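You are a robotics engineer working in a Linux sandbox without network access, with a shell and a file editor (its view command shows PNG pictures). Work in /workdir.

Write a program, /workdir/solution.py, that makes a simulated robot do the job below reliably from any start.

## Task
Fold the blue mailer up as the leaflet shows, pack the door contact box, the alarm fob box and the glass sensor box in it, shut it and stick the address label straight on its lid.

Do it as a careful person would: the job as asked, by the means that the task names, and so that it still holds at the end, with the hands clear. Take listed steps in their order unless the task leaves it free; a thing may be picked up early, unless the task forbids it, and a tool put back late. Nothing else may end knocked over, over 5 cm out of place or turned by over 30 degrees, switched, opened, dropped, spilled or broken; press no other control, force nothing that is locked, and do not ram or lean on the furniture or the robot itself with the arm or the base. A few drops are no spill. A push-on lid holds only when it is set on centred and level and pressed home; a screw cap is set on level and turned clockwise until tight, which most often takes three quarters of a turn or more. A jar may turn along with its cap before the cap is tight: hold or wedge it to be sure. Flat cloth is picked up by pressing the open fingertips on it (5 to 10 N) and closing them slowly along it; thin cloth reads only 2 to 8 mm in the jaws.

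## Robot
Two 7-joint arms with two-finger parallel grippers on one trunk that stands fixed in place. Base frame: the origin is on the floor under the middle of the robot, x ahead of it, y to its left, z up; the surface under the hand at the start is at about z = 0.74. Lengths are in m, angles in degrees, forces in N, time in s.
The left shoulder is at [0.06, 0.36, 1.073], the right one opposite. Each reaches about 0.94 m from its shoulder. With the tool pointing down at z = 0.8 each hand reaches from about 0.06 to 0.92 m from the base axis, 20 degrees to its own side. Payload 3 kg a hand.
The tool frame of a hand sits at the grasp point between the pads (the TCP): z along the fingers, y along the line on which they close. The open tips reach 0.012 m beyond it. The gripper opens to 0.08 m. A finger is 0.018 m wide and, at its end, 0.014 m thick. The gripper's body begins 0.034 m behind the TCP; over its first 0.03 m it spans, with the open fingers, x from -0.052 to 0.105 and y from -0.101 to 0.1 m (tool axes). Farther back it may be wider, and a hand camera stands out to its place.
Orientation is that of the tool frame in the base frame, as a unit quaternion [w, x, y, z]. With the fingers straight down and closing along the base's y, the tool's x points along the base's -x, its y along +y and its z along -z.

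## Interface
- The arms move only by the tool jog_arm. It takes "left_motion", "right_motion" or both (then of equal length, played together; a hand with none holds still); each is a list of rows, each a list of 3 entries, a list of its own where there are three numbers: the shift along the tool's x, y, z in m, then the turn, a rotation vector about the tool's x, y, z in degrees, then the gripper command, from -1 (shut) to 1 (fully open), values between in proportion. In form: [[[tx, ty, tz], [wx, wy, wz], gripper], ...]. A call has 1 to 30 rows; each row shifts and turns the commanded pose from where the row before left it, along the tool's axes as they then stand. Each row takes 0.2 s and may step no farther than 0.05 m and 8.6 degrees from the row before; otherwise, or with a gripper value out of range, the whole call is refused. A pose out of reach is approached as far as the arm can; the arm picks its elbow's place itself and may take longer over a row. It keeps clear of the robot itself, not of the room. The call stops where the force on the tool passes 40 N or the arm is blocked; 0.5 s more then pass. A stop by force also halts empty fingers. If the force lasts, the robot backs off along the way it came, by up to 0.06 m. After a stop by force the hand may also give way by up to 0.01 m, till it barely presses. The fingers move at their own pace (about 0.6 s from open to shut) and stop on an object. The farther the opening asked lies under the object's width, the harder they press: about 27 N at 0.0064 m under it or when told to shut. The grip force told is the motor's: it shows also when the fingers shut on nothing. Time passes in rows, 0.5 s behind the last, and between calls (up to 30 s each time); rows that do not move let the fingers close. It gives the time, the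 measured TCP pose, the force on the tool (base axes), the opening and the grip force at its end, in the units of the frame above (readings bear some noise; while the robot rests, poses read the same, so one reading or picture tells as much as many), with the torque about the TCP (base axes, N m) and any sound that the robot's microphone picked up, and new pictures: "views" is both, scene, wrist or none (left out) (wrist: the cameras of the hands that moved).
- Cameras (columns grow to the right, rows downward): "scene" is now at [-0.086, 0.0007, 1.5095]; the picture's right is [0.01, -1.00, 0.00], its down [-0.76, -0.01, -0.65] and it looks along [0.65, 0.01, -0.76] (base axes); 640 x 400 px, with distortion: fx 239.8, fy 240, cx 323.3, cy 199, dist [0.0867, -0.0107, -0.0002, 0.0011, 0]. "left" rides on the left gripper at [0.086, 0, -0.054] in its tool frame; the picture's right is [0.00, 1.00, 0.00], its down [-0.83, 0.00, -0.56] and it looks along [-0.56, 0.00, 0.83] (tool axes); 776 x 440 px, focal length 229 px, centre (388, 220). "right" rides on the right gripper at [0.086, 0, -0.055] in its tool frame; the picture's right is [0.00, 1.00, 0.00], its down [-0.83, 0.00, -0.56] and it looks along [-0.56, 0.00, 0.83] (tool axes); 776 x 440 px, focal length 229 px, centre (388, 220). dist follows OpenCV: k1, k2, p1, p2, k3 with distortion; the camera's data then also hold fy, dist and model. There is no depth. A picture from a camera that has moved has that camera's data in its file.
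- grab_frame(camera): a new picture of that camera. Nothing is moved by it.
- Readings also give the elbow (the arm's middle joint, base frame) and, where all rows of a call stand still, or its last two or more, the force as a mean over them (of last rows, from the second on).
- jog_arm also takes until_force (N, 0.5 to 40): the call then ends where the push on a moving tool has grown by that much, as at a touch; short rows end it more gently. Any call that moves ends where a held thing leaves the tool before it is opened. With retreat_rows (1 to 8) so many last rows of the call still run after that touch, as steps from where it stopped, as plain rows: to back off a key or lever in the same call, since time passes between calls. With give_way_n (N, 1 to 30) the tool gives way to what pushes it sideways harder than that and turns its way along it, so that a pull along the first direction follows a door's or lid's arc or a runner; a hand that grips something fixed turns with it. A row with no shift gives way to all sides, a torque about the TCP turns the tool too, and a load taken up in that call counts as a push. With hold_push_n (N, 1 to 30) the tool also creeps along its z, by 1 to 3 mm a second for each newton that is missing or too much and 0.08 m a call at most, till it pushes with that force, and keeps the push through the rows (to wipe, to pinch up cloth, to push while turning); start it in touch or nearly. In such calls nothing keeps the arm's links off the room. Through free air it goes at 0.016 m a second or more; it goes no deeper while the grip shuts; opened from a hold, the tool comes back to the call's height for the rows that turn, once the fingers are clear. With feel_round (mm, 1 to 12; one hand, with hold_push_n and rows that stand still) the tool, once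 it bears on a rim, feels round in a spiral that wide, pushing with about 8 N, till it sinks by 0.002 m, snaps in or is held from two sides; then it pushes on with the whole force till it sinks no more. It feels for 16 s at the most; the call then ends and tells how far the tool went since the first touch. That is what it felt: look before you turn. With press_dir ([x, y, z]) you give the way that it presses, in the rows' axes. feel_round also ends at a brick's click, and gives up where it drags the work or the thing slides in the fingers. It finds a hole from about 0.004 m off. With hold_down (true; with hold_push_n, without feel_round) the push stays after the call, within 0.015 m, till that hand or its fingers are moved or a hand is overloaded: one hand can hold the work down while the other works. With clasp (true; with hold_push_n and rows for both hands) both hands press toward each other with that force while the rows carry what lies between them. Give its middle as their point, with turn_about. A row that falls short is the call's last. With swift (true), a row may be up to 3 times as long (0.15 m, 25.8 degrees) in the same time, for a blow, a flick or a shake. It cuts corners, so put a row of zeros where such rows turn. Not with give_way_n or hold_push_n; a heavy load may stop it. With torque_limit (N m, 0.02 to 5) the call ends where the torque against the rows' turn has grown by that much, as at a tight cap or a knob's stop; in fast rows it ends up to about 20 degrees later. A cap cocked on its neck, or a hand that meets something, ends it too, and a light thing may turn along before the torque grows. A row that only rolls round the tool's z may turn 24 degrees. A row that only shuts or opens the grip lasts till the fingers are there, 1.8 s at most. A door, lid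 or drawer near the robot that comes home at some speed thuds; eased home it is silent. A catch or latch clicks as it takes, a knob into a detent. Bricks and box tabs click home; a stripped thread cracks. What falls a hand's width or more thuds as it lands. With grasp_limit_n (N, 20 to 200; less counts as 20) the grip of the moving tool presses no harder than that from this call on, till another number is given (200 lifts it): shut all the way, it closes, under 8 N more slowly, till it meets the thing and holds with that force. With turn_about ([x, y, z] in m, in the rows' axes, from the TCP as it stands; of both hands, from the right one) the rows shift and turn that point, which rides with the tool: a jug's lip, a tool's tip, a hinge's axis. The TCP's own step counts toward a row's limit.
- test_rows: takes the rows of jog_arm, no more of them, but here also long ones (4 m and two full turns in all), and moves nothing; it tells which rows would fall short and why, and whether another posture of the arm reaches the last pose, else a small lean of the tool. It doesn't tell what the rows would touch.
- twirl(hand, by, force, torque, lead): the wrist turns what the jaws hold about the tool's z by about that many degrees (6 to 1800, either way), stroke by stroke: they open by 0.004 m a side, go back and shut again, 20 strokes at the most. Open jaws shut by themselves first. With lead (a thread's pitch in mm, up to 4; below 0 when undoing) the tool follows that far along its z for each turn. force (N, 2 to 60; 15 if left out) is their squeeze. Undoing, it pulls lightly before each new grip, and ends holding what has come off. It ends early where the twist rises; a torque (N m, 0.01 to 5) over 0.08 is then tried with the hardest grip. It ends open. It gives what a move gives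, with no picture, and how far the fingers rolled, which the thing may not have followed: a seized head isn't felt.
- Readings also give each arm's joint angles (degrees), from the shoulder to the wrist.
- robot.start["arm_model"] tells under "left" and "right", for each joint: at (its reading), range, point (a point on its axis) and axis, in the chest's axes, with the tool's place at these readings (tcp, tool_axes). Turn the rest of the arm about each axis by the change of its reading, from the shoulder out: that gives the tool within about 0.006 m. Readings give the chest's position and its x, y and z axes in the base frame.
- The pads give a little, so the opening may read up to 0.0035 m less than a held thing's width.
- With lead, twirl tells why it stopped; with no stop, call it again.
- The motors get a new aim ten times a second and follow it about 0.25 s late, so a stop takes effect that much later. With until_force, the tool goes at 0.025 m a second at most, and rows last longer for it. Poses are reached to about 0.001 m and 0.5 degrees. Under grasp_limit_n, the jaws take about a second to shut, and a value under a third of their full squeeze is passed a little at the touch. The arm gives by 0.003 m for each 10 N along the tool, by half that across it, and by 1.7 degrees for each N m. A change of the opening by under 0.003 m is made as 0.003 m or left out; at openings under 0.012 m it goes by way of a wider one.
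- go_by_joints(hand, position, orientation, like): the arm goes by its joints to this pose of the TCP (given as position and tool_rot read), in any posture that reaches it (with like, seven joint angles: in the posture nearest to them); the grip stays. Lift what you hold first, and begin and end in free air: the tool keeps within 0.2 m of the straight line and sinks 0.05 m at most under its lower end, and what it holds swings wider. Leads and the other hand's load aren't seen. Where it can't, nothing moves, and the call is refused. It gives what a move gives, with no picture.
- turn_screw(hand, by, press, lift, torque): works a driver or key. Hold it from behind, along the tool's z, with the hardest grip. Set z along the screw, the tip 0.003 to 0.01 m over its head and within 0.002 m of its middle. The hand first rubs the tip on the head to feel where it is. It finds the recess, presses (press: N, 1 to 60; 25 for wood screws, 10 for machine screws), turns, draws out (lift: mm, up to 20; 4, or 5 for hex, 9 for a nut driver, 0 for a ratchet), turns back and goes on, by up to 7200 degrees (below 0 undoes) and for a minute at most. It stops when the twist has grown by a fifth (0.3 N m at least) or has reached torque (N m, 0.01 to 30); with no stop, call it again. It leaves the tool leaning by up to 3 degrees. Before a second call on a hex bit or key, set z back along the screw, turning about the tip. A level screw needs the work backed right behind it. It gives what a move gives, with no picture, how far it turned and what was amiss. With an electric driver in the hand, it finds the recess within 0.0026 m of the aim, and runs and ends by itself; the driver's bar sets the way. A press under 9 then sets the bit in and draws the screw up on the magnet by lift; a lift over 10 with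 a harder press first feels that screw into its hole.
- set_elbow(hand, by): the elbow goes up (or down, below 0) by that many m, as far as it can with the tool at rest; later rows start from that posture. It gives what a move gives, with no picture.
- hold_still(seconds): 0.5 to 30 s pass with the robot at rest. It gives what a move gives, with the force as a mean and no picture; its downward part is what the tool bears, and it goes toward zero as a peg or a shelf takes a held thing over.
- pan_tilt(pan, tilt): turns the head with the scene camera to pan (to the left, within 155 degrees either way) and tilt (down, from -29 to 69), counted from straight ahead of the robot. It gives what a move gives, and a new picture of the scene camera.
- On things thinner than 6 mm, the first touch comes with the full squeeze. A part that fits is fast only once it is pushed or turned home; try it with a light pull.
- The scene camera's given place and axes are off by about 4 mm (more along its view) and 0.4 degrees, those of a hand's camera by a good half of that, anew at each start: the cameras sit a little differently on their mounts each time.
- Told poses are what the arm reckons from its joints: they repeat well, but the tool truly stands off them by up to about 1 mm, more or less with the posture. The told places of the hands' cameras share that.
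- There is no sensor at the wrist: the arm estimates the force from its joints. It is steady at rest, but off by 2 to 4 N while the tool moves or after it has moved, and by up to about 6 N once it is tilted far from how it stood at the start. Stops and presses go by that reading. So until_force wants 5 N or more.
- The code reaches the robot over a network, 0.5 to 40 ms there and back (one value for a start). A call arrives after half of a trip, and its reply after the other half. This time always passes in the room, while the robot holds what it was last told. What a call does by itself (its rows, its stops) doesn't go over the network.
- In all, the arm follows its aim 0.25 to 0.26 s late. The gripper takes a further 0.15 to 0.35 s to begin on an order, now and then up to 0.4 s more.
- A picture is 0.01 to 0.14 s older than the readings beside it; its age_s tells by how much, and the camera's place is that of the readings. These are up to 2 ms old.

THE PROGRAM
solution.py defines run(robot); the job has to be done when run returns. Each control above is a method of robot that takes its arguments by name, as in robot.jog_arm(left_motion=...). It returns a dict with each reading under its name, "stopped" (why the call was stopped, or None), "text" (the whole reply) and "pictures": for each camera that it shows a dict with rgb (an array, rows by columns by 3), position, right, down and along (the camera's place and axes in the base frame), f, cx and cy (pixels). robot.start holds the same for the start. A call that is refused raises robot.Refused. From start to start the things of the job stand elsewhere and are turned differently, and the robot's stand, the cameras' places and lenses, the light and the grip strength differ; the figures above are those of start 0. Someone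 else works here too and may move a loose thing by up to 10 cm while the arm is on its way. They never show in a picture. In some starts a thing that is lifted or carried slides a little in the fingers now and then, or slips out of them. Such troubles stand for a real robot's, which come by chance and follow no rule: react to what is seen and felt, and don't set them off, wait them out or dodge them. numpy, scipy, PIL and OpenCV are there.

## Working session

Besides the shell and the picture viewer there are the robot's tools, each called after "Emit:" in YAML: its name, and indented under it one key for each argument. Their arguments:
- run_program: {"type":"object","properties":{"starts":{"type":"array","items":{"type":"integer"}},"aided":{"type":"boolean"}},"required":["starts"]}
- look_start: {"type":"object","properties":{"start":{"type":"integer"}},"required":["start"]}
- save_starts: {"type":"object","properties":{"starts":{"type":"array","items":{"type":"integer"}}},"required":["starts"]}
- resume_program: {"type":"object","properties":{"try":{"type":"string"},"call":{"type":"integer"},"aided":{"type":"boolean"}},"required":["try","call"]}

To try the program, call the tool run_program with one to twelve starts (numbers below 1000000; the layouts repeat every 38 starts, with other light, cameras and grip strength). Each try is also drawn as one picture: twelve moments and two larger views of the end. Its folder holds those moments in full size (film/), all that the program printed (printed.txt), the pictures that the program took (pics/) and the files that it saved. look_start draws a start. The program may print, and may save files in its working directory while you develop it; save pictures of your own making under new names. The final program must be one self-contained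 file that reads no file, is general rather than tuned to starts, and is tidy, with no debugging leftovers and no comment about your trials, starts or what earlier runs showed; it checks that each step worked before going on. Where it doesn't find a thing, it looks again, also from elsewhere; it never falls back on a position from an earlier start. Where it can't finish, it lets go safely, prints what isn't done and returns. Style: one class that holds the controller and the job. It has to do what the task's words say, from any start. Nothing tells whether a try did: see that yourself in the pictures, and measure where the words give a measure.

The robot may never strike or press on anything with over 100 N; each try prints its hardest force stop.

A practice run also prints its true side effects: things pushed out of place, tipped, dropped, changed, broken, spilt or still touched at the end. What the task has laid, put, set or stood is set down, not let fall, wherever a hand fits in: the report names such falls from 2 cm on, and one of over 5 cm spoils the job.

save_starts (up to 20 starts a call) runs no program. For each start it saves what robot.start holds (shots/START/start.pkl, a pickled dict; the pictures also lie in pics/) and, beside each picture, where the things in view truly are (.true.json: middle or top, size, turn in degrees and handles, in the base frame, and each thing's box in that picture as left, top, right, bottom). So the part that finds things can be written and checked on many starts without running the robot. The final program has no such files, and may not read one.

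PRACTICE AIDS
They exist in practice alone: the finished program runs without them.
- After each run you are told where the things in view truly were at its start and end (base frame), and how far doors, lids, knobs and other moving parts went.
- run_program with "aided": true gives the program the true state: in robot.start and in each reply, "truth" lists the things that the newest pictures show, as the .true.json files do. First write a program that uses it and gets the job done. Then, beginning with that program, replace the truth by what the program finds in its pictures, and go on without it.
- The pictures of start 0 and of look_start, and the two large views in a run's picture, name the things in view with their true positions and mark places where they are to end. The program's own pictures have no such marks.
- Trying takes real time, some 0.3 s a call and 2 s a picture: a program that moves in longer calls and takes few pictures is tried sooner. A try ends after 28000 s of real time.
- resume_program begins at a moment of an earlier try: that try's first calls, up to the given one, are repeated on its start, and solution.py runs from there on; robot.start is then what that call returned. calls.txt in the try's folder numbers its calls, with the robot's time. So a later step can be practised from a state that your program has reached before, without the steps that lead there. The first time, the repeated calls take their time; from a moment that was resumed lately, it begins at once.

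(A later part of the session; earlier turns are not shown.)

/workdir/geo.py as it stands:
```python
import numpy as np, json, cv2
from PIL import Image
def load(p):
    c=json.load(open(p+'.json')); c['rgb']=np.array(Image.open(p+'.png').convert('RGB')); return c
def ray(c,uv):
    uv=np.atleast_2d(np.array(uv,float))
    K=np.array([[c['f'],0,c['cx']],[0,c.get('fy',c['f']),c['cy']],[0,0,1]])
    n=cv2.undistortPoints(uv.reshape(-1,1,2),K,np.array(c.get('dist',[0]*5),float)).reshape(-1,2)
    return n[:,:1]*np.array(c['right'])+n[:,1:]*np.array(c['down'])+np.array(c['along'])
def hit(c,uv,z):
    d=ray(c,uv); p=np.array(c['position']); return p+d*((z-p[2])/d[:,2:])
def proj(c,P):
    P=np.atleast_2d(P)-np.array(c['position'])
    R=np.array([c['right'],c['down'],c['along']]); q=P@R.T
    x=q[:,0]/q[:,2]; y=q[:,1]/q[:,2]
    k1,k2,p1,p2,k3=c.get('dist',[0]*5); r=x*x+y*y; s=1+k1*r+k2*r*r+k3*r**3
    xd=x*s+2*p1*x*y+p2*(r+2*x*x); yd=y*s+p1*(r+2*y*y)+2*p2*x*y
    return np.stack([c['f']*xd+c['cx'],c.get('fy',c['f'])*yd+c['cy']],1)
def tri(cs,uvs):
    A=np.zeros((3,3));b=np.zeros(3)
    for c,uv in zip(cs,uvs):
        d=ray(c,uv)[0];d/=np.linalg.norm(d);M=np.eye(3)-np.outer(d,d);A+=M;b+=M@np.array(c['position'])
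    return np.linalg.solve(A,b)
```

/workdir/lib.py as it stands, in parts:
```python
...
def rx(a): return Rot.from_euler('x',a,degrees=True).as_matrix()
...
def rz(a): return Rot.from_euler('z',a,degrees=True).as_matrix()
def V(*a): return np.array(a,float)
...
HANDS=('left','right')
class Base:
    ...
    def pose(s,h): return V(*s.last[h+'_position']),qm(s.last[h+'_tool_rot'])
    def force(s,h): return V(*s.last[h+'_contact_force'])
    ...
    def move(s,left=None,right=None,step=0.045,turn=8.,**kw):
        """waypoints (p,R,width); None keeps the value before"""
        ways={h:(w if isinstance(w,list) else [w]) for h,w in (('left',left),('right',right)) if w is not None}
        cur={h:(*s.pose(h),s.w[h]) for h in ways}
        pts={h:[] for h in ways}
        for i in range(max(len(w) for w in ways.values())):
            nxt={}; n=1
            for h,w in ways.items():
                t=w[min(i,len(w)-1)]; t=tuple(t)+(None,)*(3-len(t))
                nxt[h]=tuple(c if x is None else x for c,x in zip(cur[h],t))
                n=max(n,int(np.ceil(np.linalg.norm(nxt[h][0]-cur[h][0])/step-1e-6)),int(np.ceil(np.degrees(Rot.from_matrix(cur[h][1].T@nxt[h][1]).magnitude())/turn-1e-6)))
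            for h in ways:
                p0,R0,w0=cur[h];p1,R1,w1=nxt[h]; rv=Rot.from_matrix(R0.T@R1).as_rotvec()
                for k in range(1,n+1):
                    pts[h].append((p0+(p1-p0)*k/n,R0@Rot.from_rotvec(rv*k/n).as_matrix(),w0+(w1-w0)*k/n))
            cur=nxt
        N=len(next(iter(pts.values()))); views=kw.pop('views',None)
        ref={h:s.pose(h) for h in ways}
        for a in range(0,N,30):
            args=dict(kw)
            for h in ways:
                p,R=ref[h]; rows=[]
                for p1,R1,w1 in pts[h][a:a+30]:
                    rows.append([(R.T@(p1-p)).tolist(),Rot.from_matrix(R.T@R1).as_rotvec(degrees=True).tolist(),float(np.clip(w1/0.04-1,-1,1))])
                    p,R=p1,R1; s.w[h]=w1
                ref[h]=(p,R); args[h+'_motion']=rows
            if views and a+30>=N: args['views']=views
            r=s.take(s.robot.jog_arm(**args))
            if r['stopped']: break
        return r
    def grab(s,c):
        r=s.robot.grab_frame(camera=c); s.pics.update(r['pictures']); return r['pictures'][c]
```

```bash
cd /workdir; cat > mont.py <<'E'
import sys,glob,numpy as np
from PIL import Image,ImageDraw
# usage: mont.py run cols scale pattern...   (pattern like 002_right or *right)
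run,cols,sc=sys.argv[1],int(sys.argv[2]),float(sys.argv[3])
d=sorted(glob.glob(f'runs/{run}*'))[-1]
fs=[]
for p in sys.argv[4:]:
    sl=None
    if '@' in p: p,sl=p.split('@')
    g=sorted(glob.glob(f'{d}/pics/{p}.png'))
    if sl: g=eval(f'g[{sl}]')
    fs+=g
W,H=int(776*sc),int(440*sc)
o=Image.new('RGB',(W*cols,H*((len(fs)+cols-1)//cols)))
for i,f in enumerate(fs):
    im=Image.open(f).convert('RGB')
    if 'scene' not in f: im=im.rotate(180)
    else: im=im.crop((180,80,480,250))
    im=im.resize((W,H),Image.LANCZOS); ImageDraw.Draw(im).text((3,3),f.split('/')[-1][:-4],fill=(255,255,0))
    o.paste(im,(W*(i%cols),H*(i//cols)))
o.save('m0.png'); print(d,len(fs))
E
python3 mont.py 005 2 1 '*right@2:'; head -20 runs/005_start12/printed.txt | cut -c1-330
```

```text
runs/005_start12 11
<class 'list'>
{'name': 'blue mailer', 'centre': [0.468, -0.073, 0.741], 'size': [0.186, 0.118, 0.003], 'yaw': -90.0, 'tilt': 0, 'foot_top_z': [0.74, 0.743]}
{'name': 'door contact box', 'centre': [0.514, 0.309, 0.753], 'size': [0.085, 0.036, 0.018], 'yaw': 4.0, 'tilt': 0, 'foot_top_z': [0.744, 0.762]}
{'name': 'blue mailer inside', 'top': [0.472, -0.073, 0.743], 'size': [0.142, 0.091], 'yaw': -90.0}
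{'name': 'alarm fob box', 'centre': [0.505, 0.387, 0.752], 'size': [0.07, 0.044, 0.017], 'yaw': 7.0, 'tilt': 0, 'foot_top_z': [0.744, 0.761]}
{'name': 'glass sensor box', 'centre': [0.496, 0.464, 0.753], 'size': [0.075, 0.042, 0.018], 'yaw': 10.0, 'tilt': 0, 'foot_top_z': [0.744, 0.762]}
{'name': 'address label', 'centre': [0.395, -0.405, 0.815], 'size': [0.06, 0.09, 0.0], 'yaw': -70.0, 'tilt': 0, 'foot_top_z': [0.814, 0.816]}
{'name': 'blue mailer back wall', 'centre': [0.563, -0.074, 0.741], 'moves': 'turns', 'axis': [0.0, -1.0, 0.0], 'pivot': [0.527, -0.074, 0.741], 'now': -0.0, 'shut_open': [90.0, 0.0]}
{'name': 'blue mailer left back ear', 'centre': [0.562, 0.043, 0.741], 'handles': [[0.558, 0.063, 0.741]], 'moves': 'turns', 'axis': [1.0, 0.0, 0.0], 'pivot': [0.564, 0.016, 0.741], 'now': 0.0, 'shut_open': [90.0, 0.0]}
{'name': 'blue mailer lid', 'centre': [0.656, -0.074, 0.741], 'moves': 'turns', 'axis': [0.0, -1.0, 0.0], 'pivot': [0.598, -0.074, 0.741], 'now': -0.0, 'shut_open': [90.0, 0.0]}
{'name': 'blue mailer right back ear', 'centre': [0.561, -0.19, 0.741], 'handles': [[0.557, -0.211, 0.741]], 'moves': 'turns', 'axis': [-1.0, 0.0, 0.0], 'pivot': [0.563, -0.164, 0.741], 'now': 0.0, 'shut_open': [90.0, 0.0]}
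{'name': 'blue mailer left outer wall', 'centre': [0.468, 0.056, 0.741], 'moves': 'turns', 'axis': [1.0, 0.0, 0.0], 'pivot': [0.468, 0.02, 0.741], 'now': -0.0, 'shut_open': [90.0, 0.0]}
{'name': 'blue mailer right outer wall', 'centre': [0.468, -0.202, 0.741], 'moves': 'turns', 'axis': [-1.0, 0.0, 0.0], 'pivot': [0.468, -0.167, 0.741], 'now': -0.0, 'shut_open': [90.0, 0.0]}
{'name': 'blue mailer left lid wing', 'centre': [0.656, 0.035, 0.741], 'handles': [[0.667, 0.062, 0.741]], 'moves': 'turns', 'axis': [1.0, 0.0, 0.0], 'pivot': [0.654, 0.008, 0.741], 'now': 0.0, 'shut_open': [90.0, 0.0]}
{'name': 'blue mailer front wall', 'centre': [0.374, -0.073, 0.741], 'moves': 'turns', 'axis': [0.0, 1.0, 0.0], 'pivot': [0.409, -0.073, 0.741], 'now': 0.0, 'shut_open': [90.0, 0.0]}
{'name': 'blue mailer right lid wing', 'centre': [0.655, -0.182, 0.741], 'handles': [[0.666, -0.21, 0.741]], 'moves': 'turns', 'axis': [-1.0, 0.0, 0.0], 'pivot': [0.654, -0.156, 0.741], 'now': 0.0, 'shut_open': [90.0, 0.0]}
{'name': 'blue mailer left wall top', 'centre': [0.469, 0.094, 0.741], 'moves': 'turns', 'axis': [1.0, 0.0, 0.0], 'pivot': [0.469, 0.091, 0.741], 'now': 0.0, 'shut_open': [90.0, 0.0]}
{'name': 'blue mailer tuck flap', 'centre': [0.745, -0.074, 0.741], 'handles': [[0.769, -0.074, 0.741]], 'moves': 'turns', 'axis': [0.0, -1.0, 0.0], 'pivot': [0.713, -0.074, 0.741], 'now': -0.0, 'shut_open': [90.0, 0.0]}
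{'name': 'mailer leaflet', 'centre': [0.9, 0.029, 0.873], 'size': [0.42, 0.193, 0.265], 'yaw': -82.0, 'tilt': 0, 'foot_top_z': [0.74, 1.005]}
{'name': 'blue mailer right wall top', 'centre': [0.468, -0.241, 0.741], 'moves': 'turns', 'axis': [-1.0, 0.0, 0.0], 'pivot': [0.468, -0.238, 0.741], 'now': 0.0, 'shut_open': [90.0, 0.0]}
```

View /workdir/m0.png

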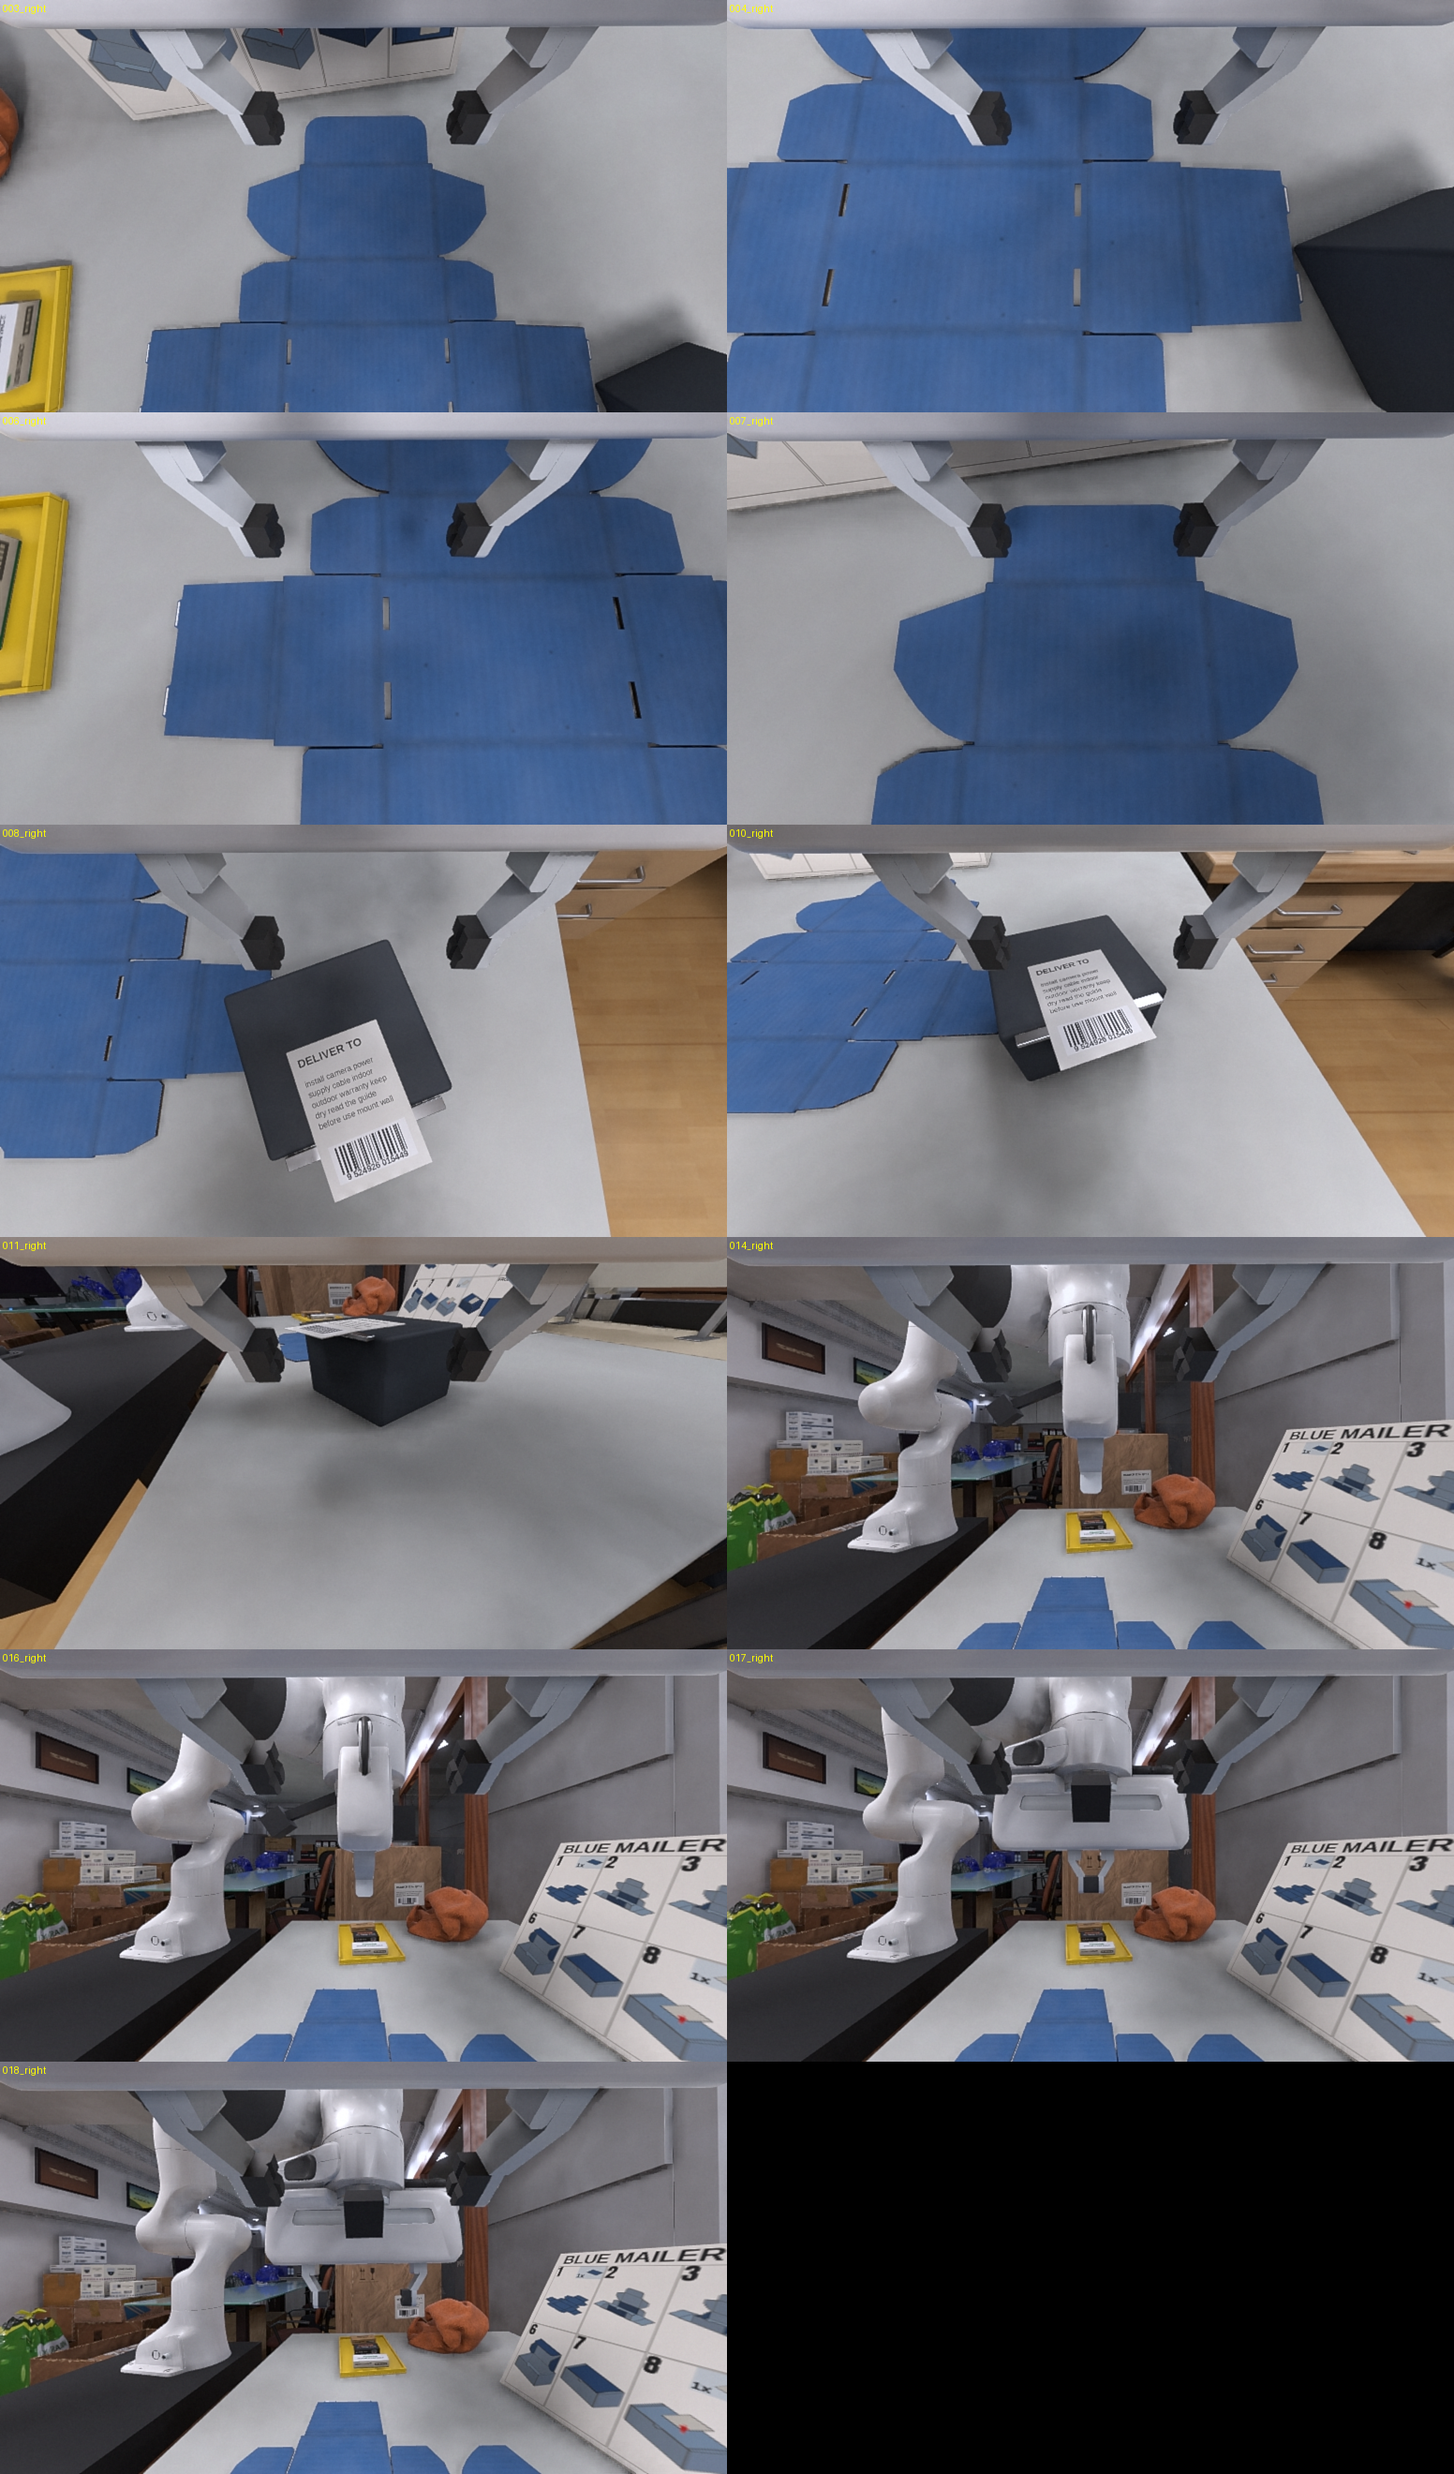

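```bash
cd /workdir; cat > ortho.py <<'E'
from geo import *
def ortho(c,o,ex,ey,xr,yr,res):
    xs=np.arange(xr[0],xr[1],res); ys=np.arange(yr[0],yr[1],res)
    X,Y=np.meshgrid(xs,ys)
    P=np.array(o)+X[...,None]*np.array(ex)+Y[...,None]*np.array(ey)
    uv=proj(c,P.reshape(-1,3)).reshape(*X.shape,2).astype(np.float32)
    return cv2.remap(c['rgb'],uv[...,0],uv[...,1],cv2.INTER_CUBIC)
def grid(im,xr,yr,res,st=0.02,sx=1,sy=1):
    im=im.copy()
    for x in np.arange(np.ceil(xr[0]/st)*st,xr[1],st):
        i=int(round((x-xr[0])/res)); im[::4,i:i+1]=(255,0,0); cv2.putText(im,'%d'%round(sx*x*1000),(i+1,10),0,.35,(255,255,0))
    for y in np.arange(np.ceil(yr[0]/st)*st,yr[1],st):
        i=int(round((y-yr[0])/res)); im[i:i+1,::4]=(255,0,0); cv2.putText(im,'%d'%round(sy*y*1000),(0,i-1),0,.35,(255,255,0))
    return im
E
python3 -c "
from ortho import *
d='runs/005_start12/pics/'
a=np.radians(-0.3); ex=np.array([np.sin(a),-np.cos(a),0]); ey=-np.array([np.cos(a),np.sin(a),0])
o=[.468,-.0733,.743]; res=.0004
xr=(-.26,.26)
A=grid(ortho(load(d+'003_right'),o,ex,ey,xr,(-.32,-.06),res),xr,(-.32,-.06),res,sy=-1)
B=grid(ortho(load(d+'002_right'),o,ex,ey,xr,(-.14,.14),res),xr,(-.14,.14),res,sy=-1)
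Image.fromarray(np.vstack([A,B])).save('m0.png')
res=.00025
A=grid(ortho(load(d+'016_right'),[.5,.02,.95],[1,0,0],[0,0,-1],(-.12,.12),(-.2,.03),res),(-.12,.12),(-.2,.03),res,.01)
B=grid(ortho(load(d+'017_right'),[.5,.02,.95],[1,0,0],[0,0,-1],(-.12,.12),(-.2,.03),res),(-.12,.12),(-.2,.03),res,.01)
Image.fromarray(np.hstack([A,B])).save('m1.png')
"
```

```text
(no output)
```

View /workdir/m0.png

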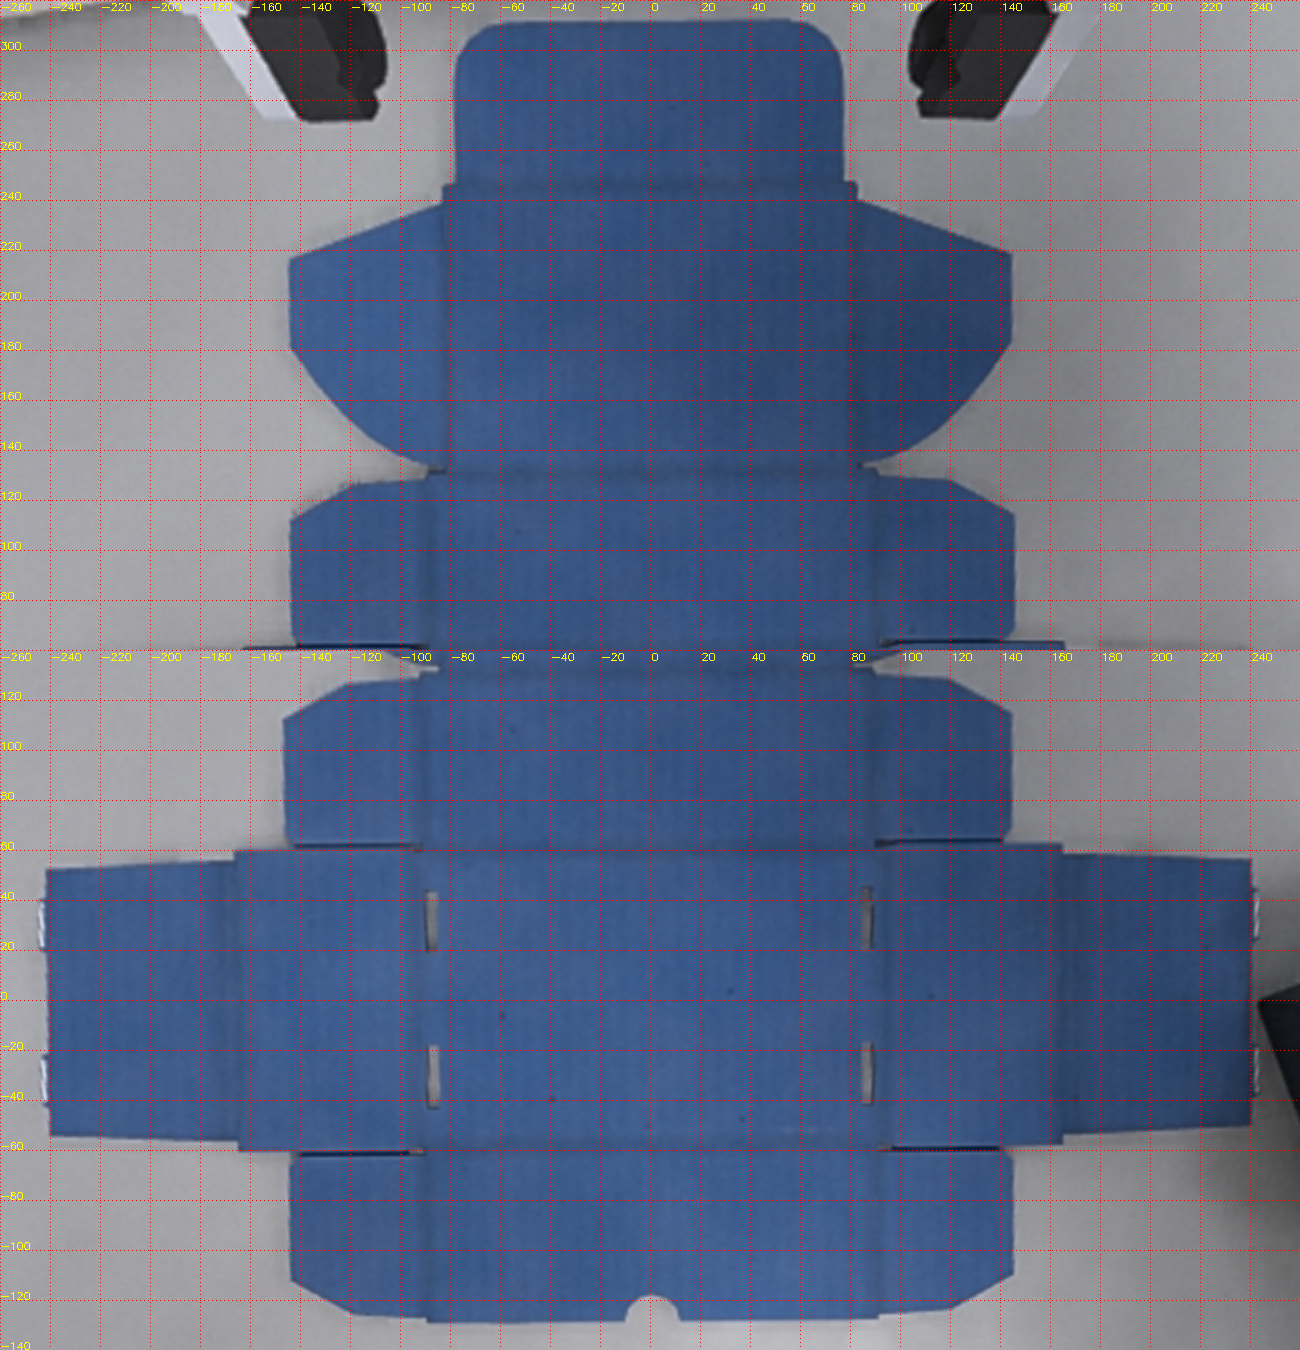

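View /workdir/m1.png

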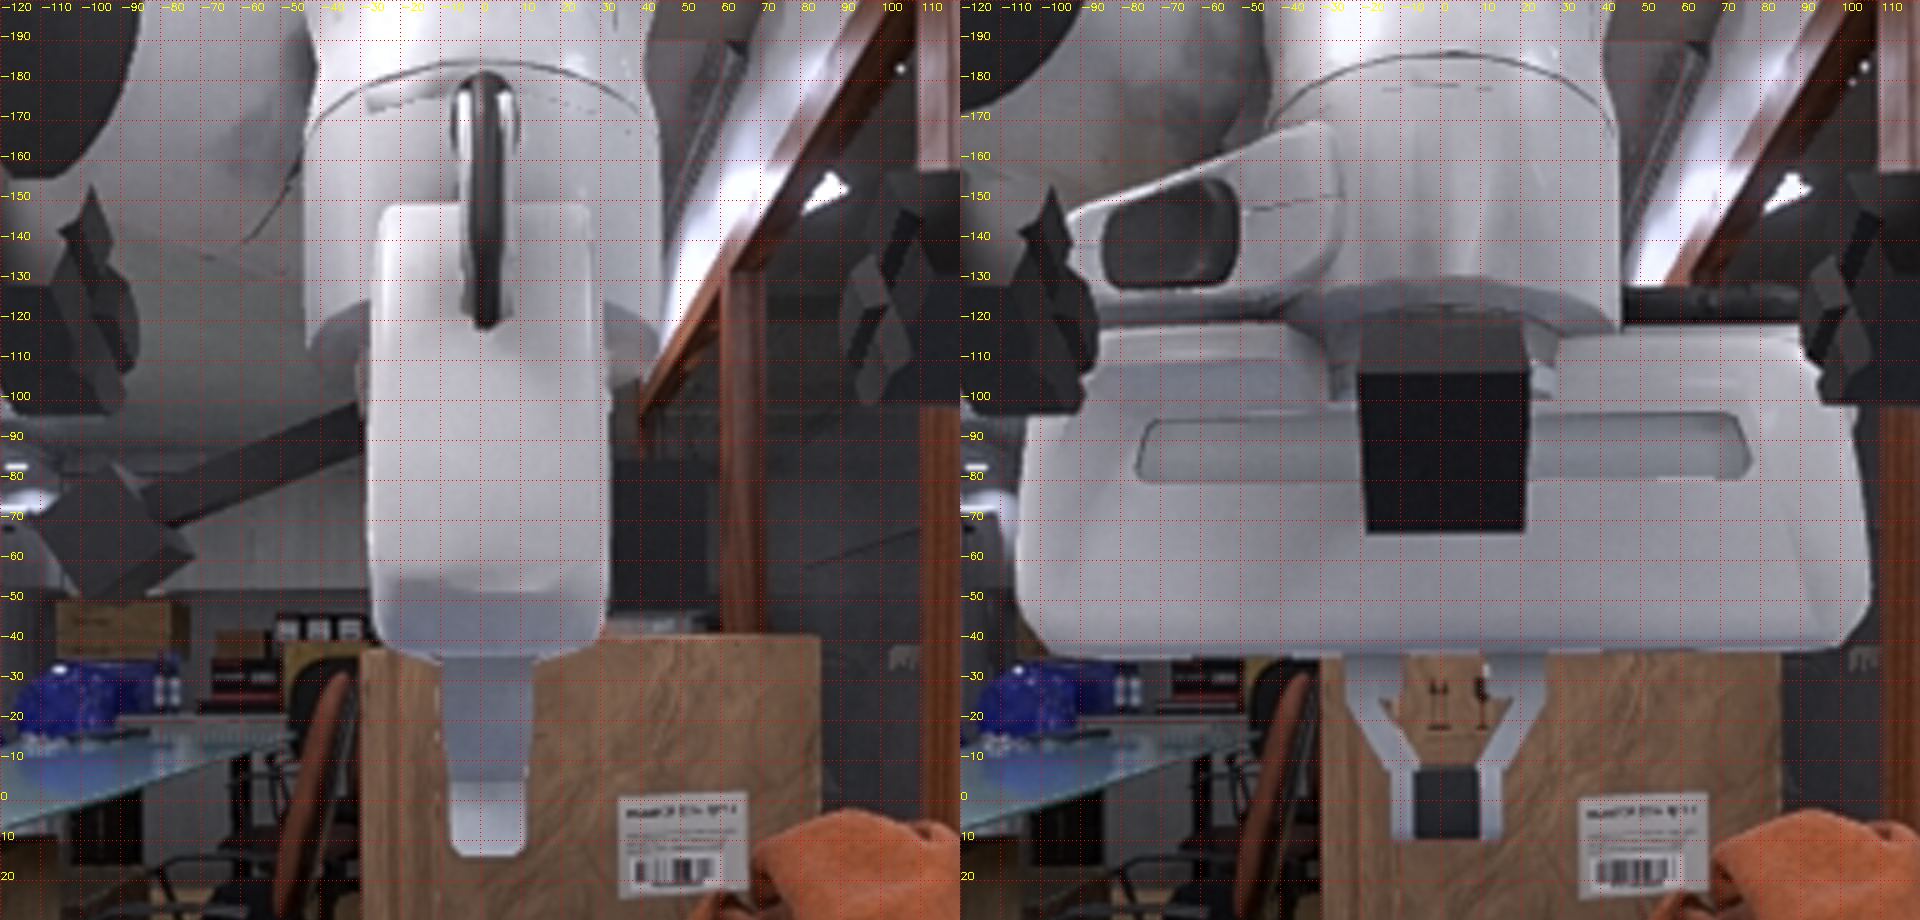

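```bash
cd /workdir; cat > dev.py <<'E'
from lib import *
SH={'front wall':'F','back wall':'B','lid':'L','tuck flap':'T','right outer wall':'Ro','right wall top':'Rt','right inner wall':'Ri','left outer wall':'Lo','left wall top':'Lt','left inner wall':'Li','right front ear':'Rf','right back ear':'Rb','left front ear':'Lf','left back ear':'Lb','right lid wing':'Rw','left lid wing':'Lw'}
def hand(z,y):
    z=V(*z);z/=np.linalg.norm(z);y=V(*y);y-=z*(y@z);y/=np.linalg.norm(y)
    return np.stack([np.cross(y,z),y,z],1)
TIP=0.012
class Dev(Base):
    """mailer frame in mm: X right, Y back, Z up"""
    def __init__(s,robot):
        super().__init__(robot); s.T={}; s.note(robot.start)
    def note(s,r):
        s.seen=set()
        for t in r.get('truth') or []: s.T[t['name']]=t; s.seen.add(t['name'])
    def take(s,r):
        s.note(r); return super().take(r)
    def frame(s):
        m=s.T['blue mailer']; s.o=V(*m['centre'][:2],0.74); s.M=rz(m['yaw'])
    def P(s,x,y,z): return s.o+s.M@V(x,y,z)/1000
    def loc(s,p): return s.M.T@(V(*p)-s.o)*1000
    def W(s,p,R,w=None,at=(0,0,12)):
        R=s.M@R
        return (s.P(*p)-R@V(*at)/1000,R,None if w is None else w/1000)
    def st(s,tag=''):
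        a=' '.join('%s%.0f'%(SH[n[12:]],s.T[n]['now']) for n in sorted(s.seen,key=lambda n:list(SH).index(n[12:]) if n[12:] in SH else 0) if n[12:] in SH and abs(s.T[n]['now'])>=1)
        m=s.T.get('blue mailer')
        o=f"{tag:8s} c{s.n} [{a}] M{np.round(s.loc(m['centre'])).astype(int)} {m['yaw']:.0f}/{m['tilt']}"+('' if 'blue mailer' in s.seen else '?')
        for h in HANDS:
            p,R=s.pose(h); o+=f" {h[0]}{np.round(s.loc(p+R[:,2]*TIP),1)} f{np.round(s.M.T@s.force(h)).astype(int)} w{s.last[h+'_width']*1000:.0f}"
        o=' '.join(o.split())
        snd=[l for l in s.last['text'].split('\n') if 'sound' in l or 'heard' in l]
        print(o,s.last['stopped'] or '',*snd)
D0=hand((0,0,-1),(-1,0,0))   # fingers down, camera toward the front
E
cat > solution.py <<'E'
import sys; sys.path.insert(0,'/workdir')
from dev import *
def run(robot):
    b=Dev(robot); b.frame(); W=b.W
    H=rx(-25)@D0
    b.move(right=W((0,-170,150),D0,0),left=W((-150,60,200),D0,0),views='both'); b.st()
    b.move(right=W((30,-145,10),D0,0),left=[W((-20,45,100),H,0),W((-20,45,15),H,0)]); b.st()
    b.move(left=W((-20,45,-5),H,0),until_force=8); b.st('hold')
    print(b.last['text'])
    b.move(right=W((30,-145,-5),D0,0),until_force=6,views='wrist'); b.st('table')
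    z=b.loc(b.pose('right')[0])[2]-12+1.2
    b.move(right=W((30,-145,z),D0,0)); b.st('up')
    b.move(right=W((30,-130,z),D0,0),until_force=5,views='wrist'); b.st('edge')
    y=b.loc(b.pose('right')[0])[1]
    for a in (5,10,20,30,45,60):
        t=np.radians(a)
        b.move(right=W((30,y+70*(1-np.cos(t)),z+70*np.sin(t)*(1 if a<40 else .9)),D0,0),step=.003); b.st(str(a))
    b.grab('right');b.grab('left')
E
```

```text
(no output)
```

Emit:
run_program:
  starts: [12]
  aided: true

```text
start 12: the program ran to its end; ended at 17 s after 14 calls; force stops 0; side effects: post box is still touched; picture: runs/006_start12/film.png
truly, at the start (base frame, m): blue mailer middle [0.468, -0.073, 0.741], turned -90.0 degrees; door contact box middle [0.514, 0.309, 0.753], turned 4.0 degrees; blue mailer inside top [0.472, -0.073, 0.743], turned -90.0 degrees; alarm fob box middle [0.505, 0.387, 0.752], turned 7.0 degrees; glass sensor box middle [0.496, 0.464, 0.753], turned 10.0 degrees; address label middle [0.395, -0.405, 0.815], turned -70.0 degrees; blue mailer back wall middle [0.563, -0.074, 0.741], turned to -0.0 degrees (shut 90.0, open 0.0); blue mailer right back ear middle [0.561, -0.19, 0.741], turned to 0.0 degrees (shut 90.0, open 0.0); blue mailer right outer wall middle [0.468, -0.202, 0.741], turned to -0.0 degrees (shut 90.0, open 0.0); blue mailer lid middle [0.656, -0.074, 0.741], turned to -0.0 degrees (shut 90.0, open 0.0); blue mailer right lid wing middle [0.655, -0.182, 0.741], turned to 0.0 degrees (shut 90.0, open 0.0); blue mailer right wall top middle [0.468, -0.241, 0.741], turned to 0.0 degrees (shut 90.0, open 0.0); yellow pick tray middle [0.505, 0.387, 0.746], turned 7.0 degrees; blue mailer left back ear middle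 [0.562, 0.043, 0.741], turned to 0.0 degrees (shut 90.0, open 0.0); blue mailer right inner wall middle [0.467, -0.28, 0.741], turned to 0.0 degrees (shut 90.0, open 0.0); blue mailer front wall middle [0.374, -0.073, 0.741], turned to 0.0 degrees (shut 90.0, open 0.0)
truly, at the end (base frame, m): blue mailer middle [0.477, -0.074, 0.741], turned -90.0 degrees; door contact box middle [0.514, 0.309, 0.753], turned 4.0 degrees; blue mailer inside top [0.481, -0.074, 0.743], turned -90.0 degrees; alarm fob box middle [0.505, 0.387, 0.752], turned 7.0 degrees; glass sensor box middle [0.496, 0.464, 0.753], turned 10.0 degrees; address label middle [0.395, -0.405, 0.815], turned -70.0 degrees; blue mailer back wall middle [0.572, -0.073, 0.741], turned to -0.0 degrees (shut 90.0, open 0.0); blue mailer front wall middle [0.383, -0.074, 0.742], turned to 0.0 degrees (shut 90.0, open 0.0); blue mailer right front ear middle [0.385, -0.191, 0.742], turned to 0.0 degrees (shut 90.0, open 0.0); blue mailer left back ear middle [0.57, 0.043, 0.742], turned to 0.0 degrees (shut 90.0, open 0.0); blue mailer left outer wall middle [0.476, 0.055, 0.742], turned to 0.0 degrees (shut 90.0, open 0.0); blue mailer right back ear middle [0.571, -0.19, 0.742], turned to 0.0 degrees (shut 90.0, open 0.0); blue mailer lid middle [0.665, -0.073, 0.742], turned to 0.0 degrees (shut 90.0, open 0.0); blue mailer left wall top middle [0.476, 0.094, 0.742], turned to -0.0 degrees (shut 90.0, open 0.0); blue mailer right outer wall middle [0.478, -0.203, 0.742], turned to 0.0 degrees (shut 90.0, open 0.0); blue mailer left front ear middle [0.383, 0.042, 0.742], turned to 0.0 degrees (shut 90.0, open 0.0)
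truly, parts that move: blue mailer back wall turns from 90 (shut) to 0 (open) degrees: -0 at the start, -0 to -0 on the way, -0 at the end; blue mailer right back ear turns from 90 (shut) to 0 (open) degrees: 0 at the start, 0 to 0 on the way, 0 at the end; blue mailer right outer wall turns from 90 (shut) to 0 (open) degrees: -0 at the start, -0 to -0 on the way, 0 at the end; blue mailer lid turns from 90 (shut) to 0 (open) degrees: -0 at the start, -0 to -0 on the way, 0 at the end; blue mailer right lid wing turns from 90 (shut) to 0 (open) degrees: 0 at the start, 0 to 0 on the way, 0 at the end; blue mailer right wall top turns from 90 (shut) to 0 (open) degrees: 0 at the start, 0 to 0 on the way, 0 at the end; blue mailer left back ear turns from 90 (shut) to 0 (open) degrees: 0 at the start, 0 to 0 on the way, 0 at the end; blue mailer right inner wall turns from 90 (shut) to 0 (open) degrees: 0 at the start, 0 to 0 on the way, 0 at the end
c1 [] M[0 0 1] -90/0 l[-149.8 59.9 200.5] f[-1 0 0] w0 r[ -0.2 -169.6 150.2] f[1 2 2] w0 
c2 [] M[0 0 1] -90/0 l[-20. 44.9 13.6] f[0 0 1] w0 r[ 29.7 -144.1 10.6] f[ 2 -1 1] w0 
hold c3 [] M[1 0 1] -90/0 l[-20.6 44.6 7. ] f[0 0 2] w0 r[ 29.7 -143.9 10.6] f[2 0 1] w0 stopped in row 1 (left hand): the force on the tool changed by as much as was asked; the commanded pose now lies on the row's line, as far along as the tool got
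clock: 5.4
left_position: [0.5177, -0.0524, 0.7579]
left_tool_rot: [-0.216, -0.001, 0.976, 0.001]
left_contact_force: [0.5, -0.3, 2.0]
left_ft_torque: [0.09, -0.06, 0.11]
left_width: 0.0
left_grip_force: 15.3
left_joint angles: [23.2, 50.6, 17.6, 91.3, 1.4, 59.9, 36.2]
left_elbow: [0.3198, 0.221, 1.213]
right_position: [0.3241, -0.1027, 0.7626]
right_tool_rot: [0.001, 0.001, 1.0, -0.001]
right_contact_force: [-0.4, -1.9, 1.1]
right_ft_torque: [0.11, -0.03, 0.04]
right_width: 0.0
right_grip_force: 15.4
right_joint angles: [34.7, 18.3, 4.4, 157.9, -21.7, 4.1, 60.6]
right_elbow: [0.2019, -0.2538, 1.3472]
left joints allow a turn about the tool's z of: [270.0, -100.0]
chest position: [0.0001, -0.0002, 1.0729]
chest axes: [[1.0, 0.0, 0.0], [0.0, 1.0, 0.0], [0.0, 0.0, 1.0]]
head pan, tilt: [-4.9, 54.9]
stopped in row 1 (left hand): the force on the tool changed by as much as was asked; the commanded pose now lies on the row's line, as far along as the tool got
table c4 [] M[1 0 1] -90/0 l[-20.6 44.7 7. ] f[1 0 1] w0 r[ 30.7 -145. 0.4] f[ 0 -1 1] w0 stopped in row 1 (right hand): the force on the tool changed by as much as was asked; the commanded pose now lies on the row's line, as far along as the tool got
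up c5 [] M[1 0 1] -90/0 l[-20.6 44.6 7. ] f[1 0 1] w0 r[ 29.6 -145. 1.3] f[ 0 -1 0] w0 
edge c6 [] M[1 9 2] -90/0 l[-20.6 44.7 7. ] f[0 0 2] w0 r[ 29.9 -129.5 1.6] f[ 1 -2 0] w0 
5 c7 [] M[1 9 2] -90/0 l[-20.6 44.6 7. ] f[0 0 2] w0 r[ 29.7 -129.7 7.7] f[ 0 0 -1] w0 
10 c8 [] M[1 9 1] -90/0 l[-20.6 44.6 7. ] f[1 0 1] w0 r[ 30.1 -128.2 13.8] f[ 0 0 -1] w0 
20 c9 [] M[1 9 1] -90/0 l[-20.6 44.6 7. ] f[0 0 2] w0 r[ 29.9 -125.2 25.1] f[ 1 0 -2] w0 
30 c10 [] M[1 9 1] -90/0 l[-20.6 44.6 7. ] f[1 0 2] w0 r[ 30.5 -120.5 36.7] f[ 1 -1 -1] w0 
45 c11 [] M[1 9 2] -90/0 l[-20.6 44.6 7. ] f[1 0 2] w0 r[ 29.7 -108.3 46.5] f[ 0 -1 0] w0 
60 c12 [] M[1 9 1] -90/0 l[-20.6 44.7 7. ] f[0 0 2] w0 r[ 30. -95.1 55.9] f[1 0 1] w0
```

```bash
cd /workdir; cat $(ls -d runs/* | tail -1)/printed.txt
```

```text
c1 [] M[0 0 1] -90/0 l[-149.8 59.9 200.5] f[-1 0 0] w0 r[ -0.2 -169.6 150.2] f[1 2 2] w0 
c2 [] M[0 0 1] -90/0 l[-20. 44.9 13.6] f[0 0 1] w0 r[ 29.7 -144.1 10.6] f[ 2 -1 1] w0 
hold c3 [] M[1 0 1] -90/0 l[-20.6 44.6 7. ] f[0 0 2] w0 r[ 29.7 -143.9 10.6] f[2 0 1] w0 stopped in row 1 (left hand): the force on the tool changed by as much as was asked; the commanded pose now lies on the row's line, as far along as the tool got
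clock: 5.4
left_position: [0.5177, -0.0524, 0.7579]
left_tool_rot: [-0.216, -0.001, 0.976, 0.001]
left_contact_force: [0.5, -0.3, 2.0]
left_ft_torque: [0.09, -0.06, 0.11]
left_width: 0.0
left_grip_force: 15.3
left_joint angles: [23.2, 50.6, 17.6, 91.3, 1.4, 59.9, 36.2]
left_elbow: [0.3198, 0.221, 1.213]
right_position: [0.3241, -0.1027, 0.7626]
right_tool_rot: [0.001, 0.001, 1.0, -0.001]
right_contact_force: [-0.4, -1.9, 1.1]
right_ft_torque: [0.11, -0.03, 0.04]
right_width: 0.0
right_grip_force: 15.4
right_joint angles: [34.7, 18.3, 4.4, 157.9, -21.7, 4.1, 60.6]
right_elbow: [0.2019, -0.2538, 1.3472]
left joints allow a turn about the tool's z of: [270.0, -100.0]
chest position: [0.0001, -0.0002, 1.0729]
chest axes: [[1.0, 0.0, 0.0], [0.0, 1.0, 0.0], [0.0, 0.0, 1.0]]
head pan, tilt: [-4.9, 54.9]
stopped in row 1 (left hand): the force on the tool changed by as much as was asked; the commanded pose now lies on the row's line, as far along as the tool got
table c4 [] M[1 0 1] -90/0 l[-20.6 44.7 7. ] f[1 0 1] w0 r[ 30.7 -145. 0.4] f[ 0 -1 1] w0 stopped in row 1 (right hand): the force on the tool changed by as much as was asked; the commanded pose now lies on the row's line, as far along as the tool got
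up c5 [] M[1 0 1] -90/0 l[-20.6 44.6 7. ] f[1 0 1] w0 r[ 29.6 -145. 1.3] f[ 0 -1 0] w0 
edge c6 [] M[1 9 2] -90/0 l[-20.6 44.7 7. ] f[0 0 2] w0 r[ 29.9 -129.5 1.6] f[ 1 -2 0] w0 
5 c7 [] M[1 9 2] -90/0 l[-20.6 44.6 7. ] f[0 0 2] w0 r[ 29.7 -129.7 7.7] f[ 0 0 -1] w0 
10 c8 [] M[1 9 1] -90/0 l[-20.6 44.6 7. ] f[1 0 1] w0 r[ 30.1 -128.2 13.8] f[ 0 0 -1] w0 
20 c9 [] M[1 9 1] -90/0 l[-20.6 44.6 7. ] f[0 0 2] w0 r[ 29.9 -125.2 25.1] f[ 1 0 -2] w0 
30 c10 [] M[1 9 1] -90/0 l[-20.6 44.6 7. ] f[1 0 2] w0 r[ 30.5 -120.5 36.7] f[ 1 -1 -1] w0 
45 c11 [] M[1 9 2] -90/0 l[-20.6 44.6 7. ] f[1 0 2] w0 r[ 29.7 -108.3 46.5] f[ 0 -1 0] w0 
60 c12 [] M[1 9 1] -90/0 l[-20.6 44.7 7. ] f[0 0 2] w0 r[ 30. -95.1 55.9] f[1 0 1] w0 
```

```bash
cd /workdir; python3 - <<'E'
s=open('lib.py').read()
s=s.replace("        s.n=0\n","        s.n=0; s.cmd={h:s.pose(h) for h in HANDS}\n")
s=s.replace("cur={h:(*s.pose(h),s.w[h]) for h in ways}","cur={h:(*s.cmd[h],s.w[h]) for h in ways}")
s=s.replace("ref={h:s.pose(h) for h in ways}","ref={h:s.cmd[h] for h in ways}")
s=s.replace("""            if r['stopped']: break
""","""            for h in ways: s.cmd[h]=s.pose(h) if r['stopped'] else ref[h]
            if r['stopped']: break
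""")
open('lib.py','w').write(s)
s=open('dev.py').read()
s=s.replace("print(o,s.last['stopped'] or '',*snd)","print(o,(s.last['stopped'] or '')[8:70],*snd)")
s=s.replace("    def st(s,tag=''):","""    def tip(s,h,at=(0,0,12)):
        p,R=s.pose(h); return s.loc(p+R@V(*at)/1000)
    def by(s,h,*d): return (s.cmd[h][0]+s.M@V(*d)/1000,None,None)
    def st(s,tag=''):""")
open('dev.py','w').write(s)
E
cat > solution.py <<'E'
import sys; sys.path.insert(0,'/workdir')
from dev import *
def run(robot):
    b=Dev(robot); b.frame(); W=b.W
    H=rx(-25)@D0
    b.move(right=W((0,-170,150),D0,0),left=W((-150,60,200),D0,0),views='both')
    b.move(right=W((30,-145,10),D0,0),left=[W((-20,45,100),H,0),W((-20,45,15),H,0)])
    b.move(left=W((-20,45,-5),H,0),until_force=8)
    b.move(left=b.by('left',0,0,-3)); b.st('hold')
    b.move(right=W((30,-145,-5),D0,0),until_force=6,views='wrist'); b.st('table')
    z=b.tip('right')[2]+.7
    b.move(right=W((30,-145,z),D0,0))
    b.move(right=W((30,-130,z),D0,0),until_force=5,views='wrist'); b.st('edge')
    y=b.tip('right')[1]+.5
    for a in (5,10,20,30,45,60):
        t=np.radians(a)
        b.move(right=W((30,y+70*(1-np.cos(t)),z+70*np.sin(t)*(1 if a<40 else .9)),D0,0),step=.003); b.st(str(a))
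    b.grab('right');b.grab('left')
E
```

```text
(no output)
```

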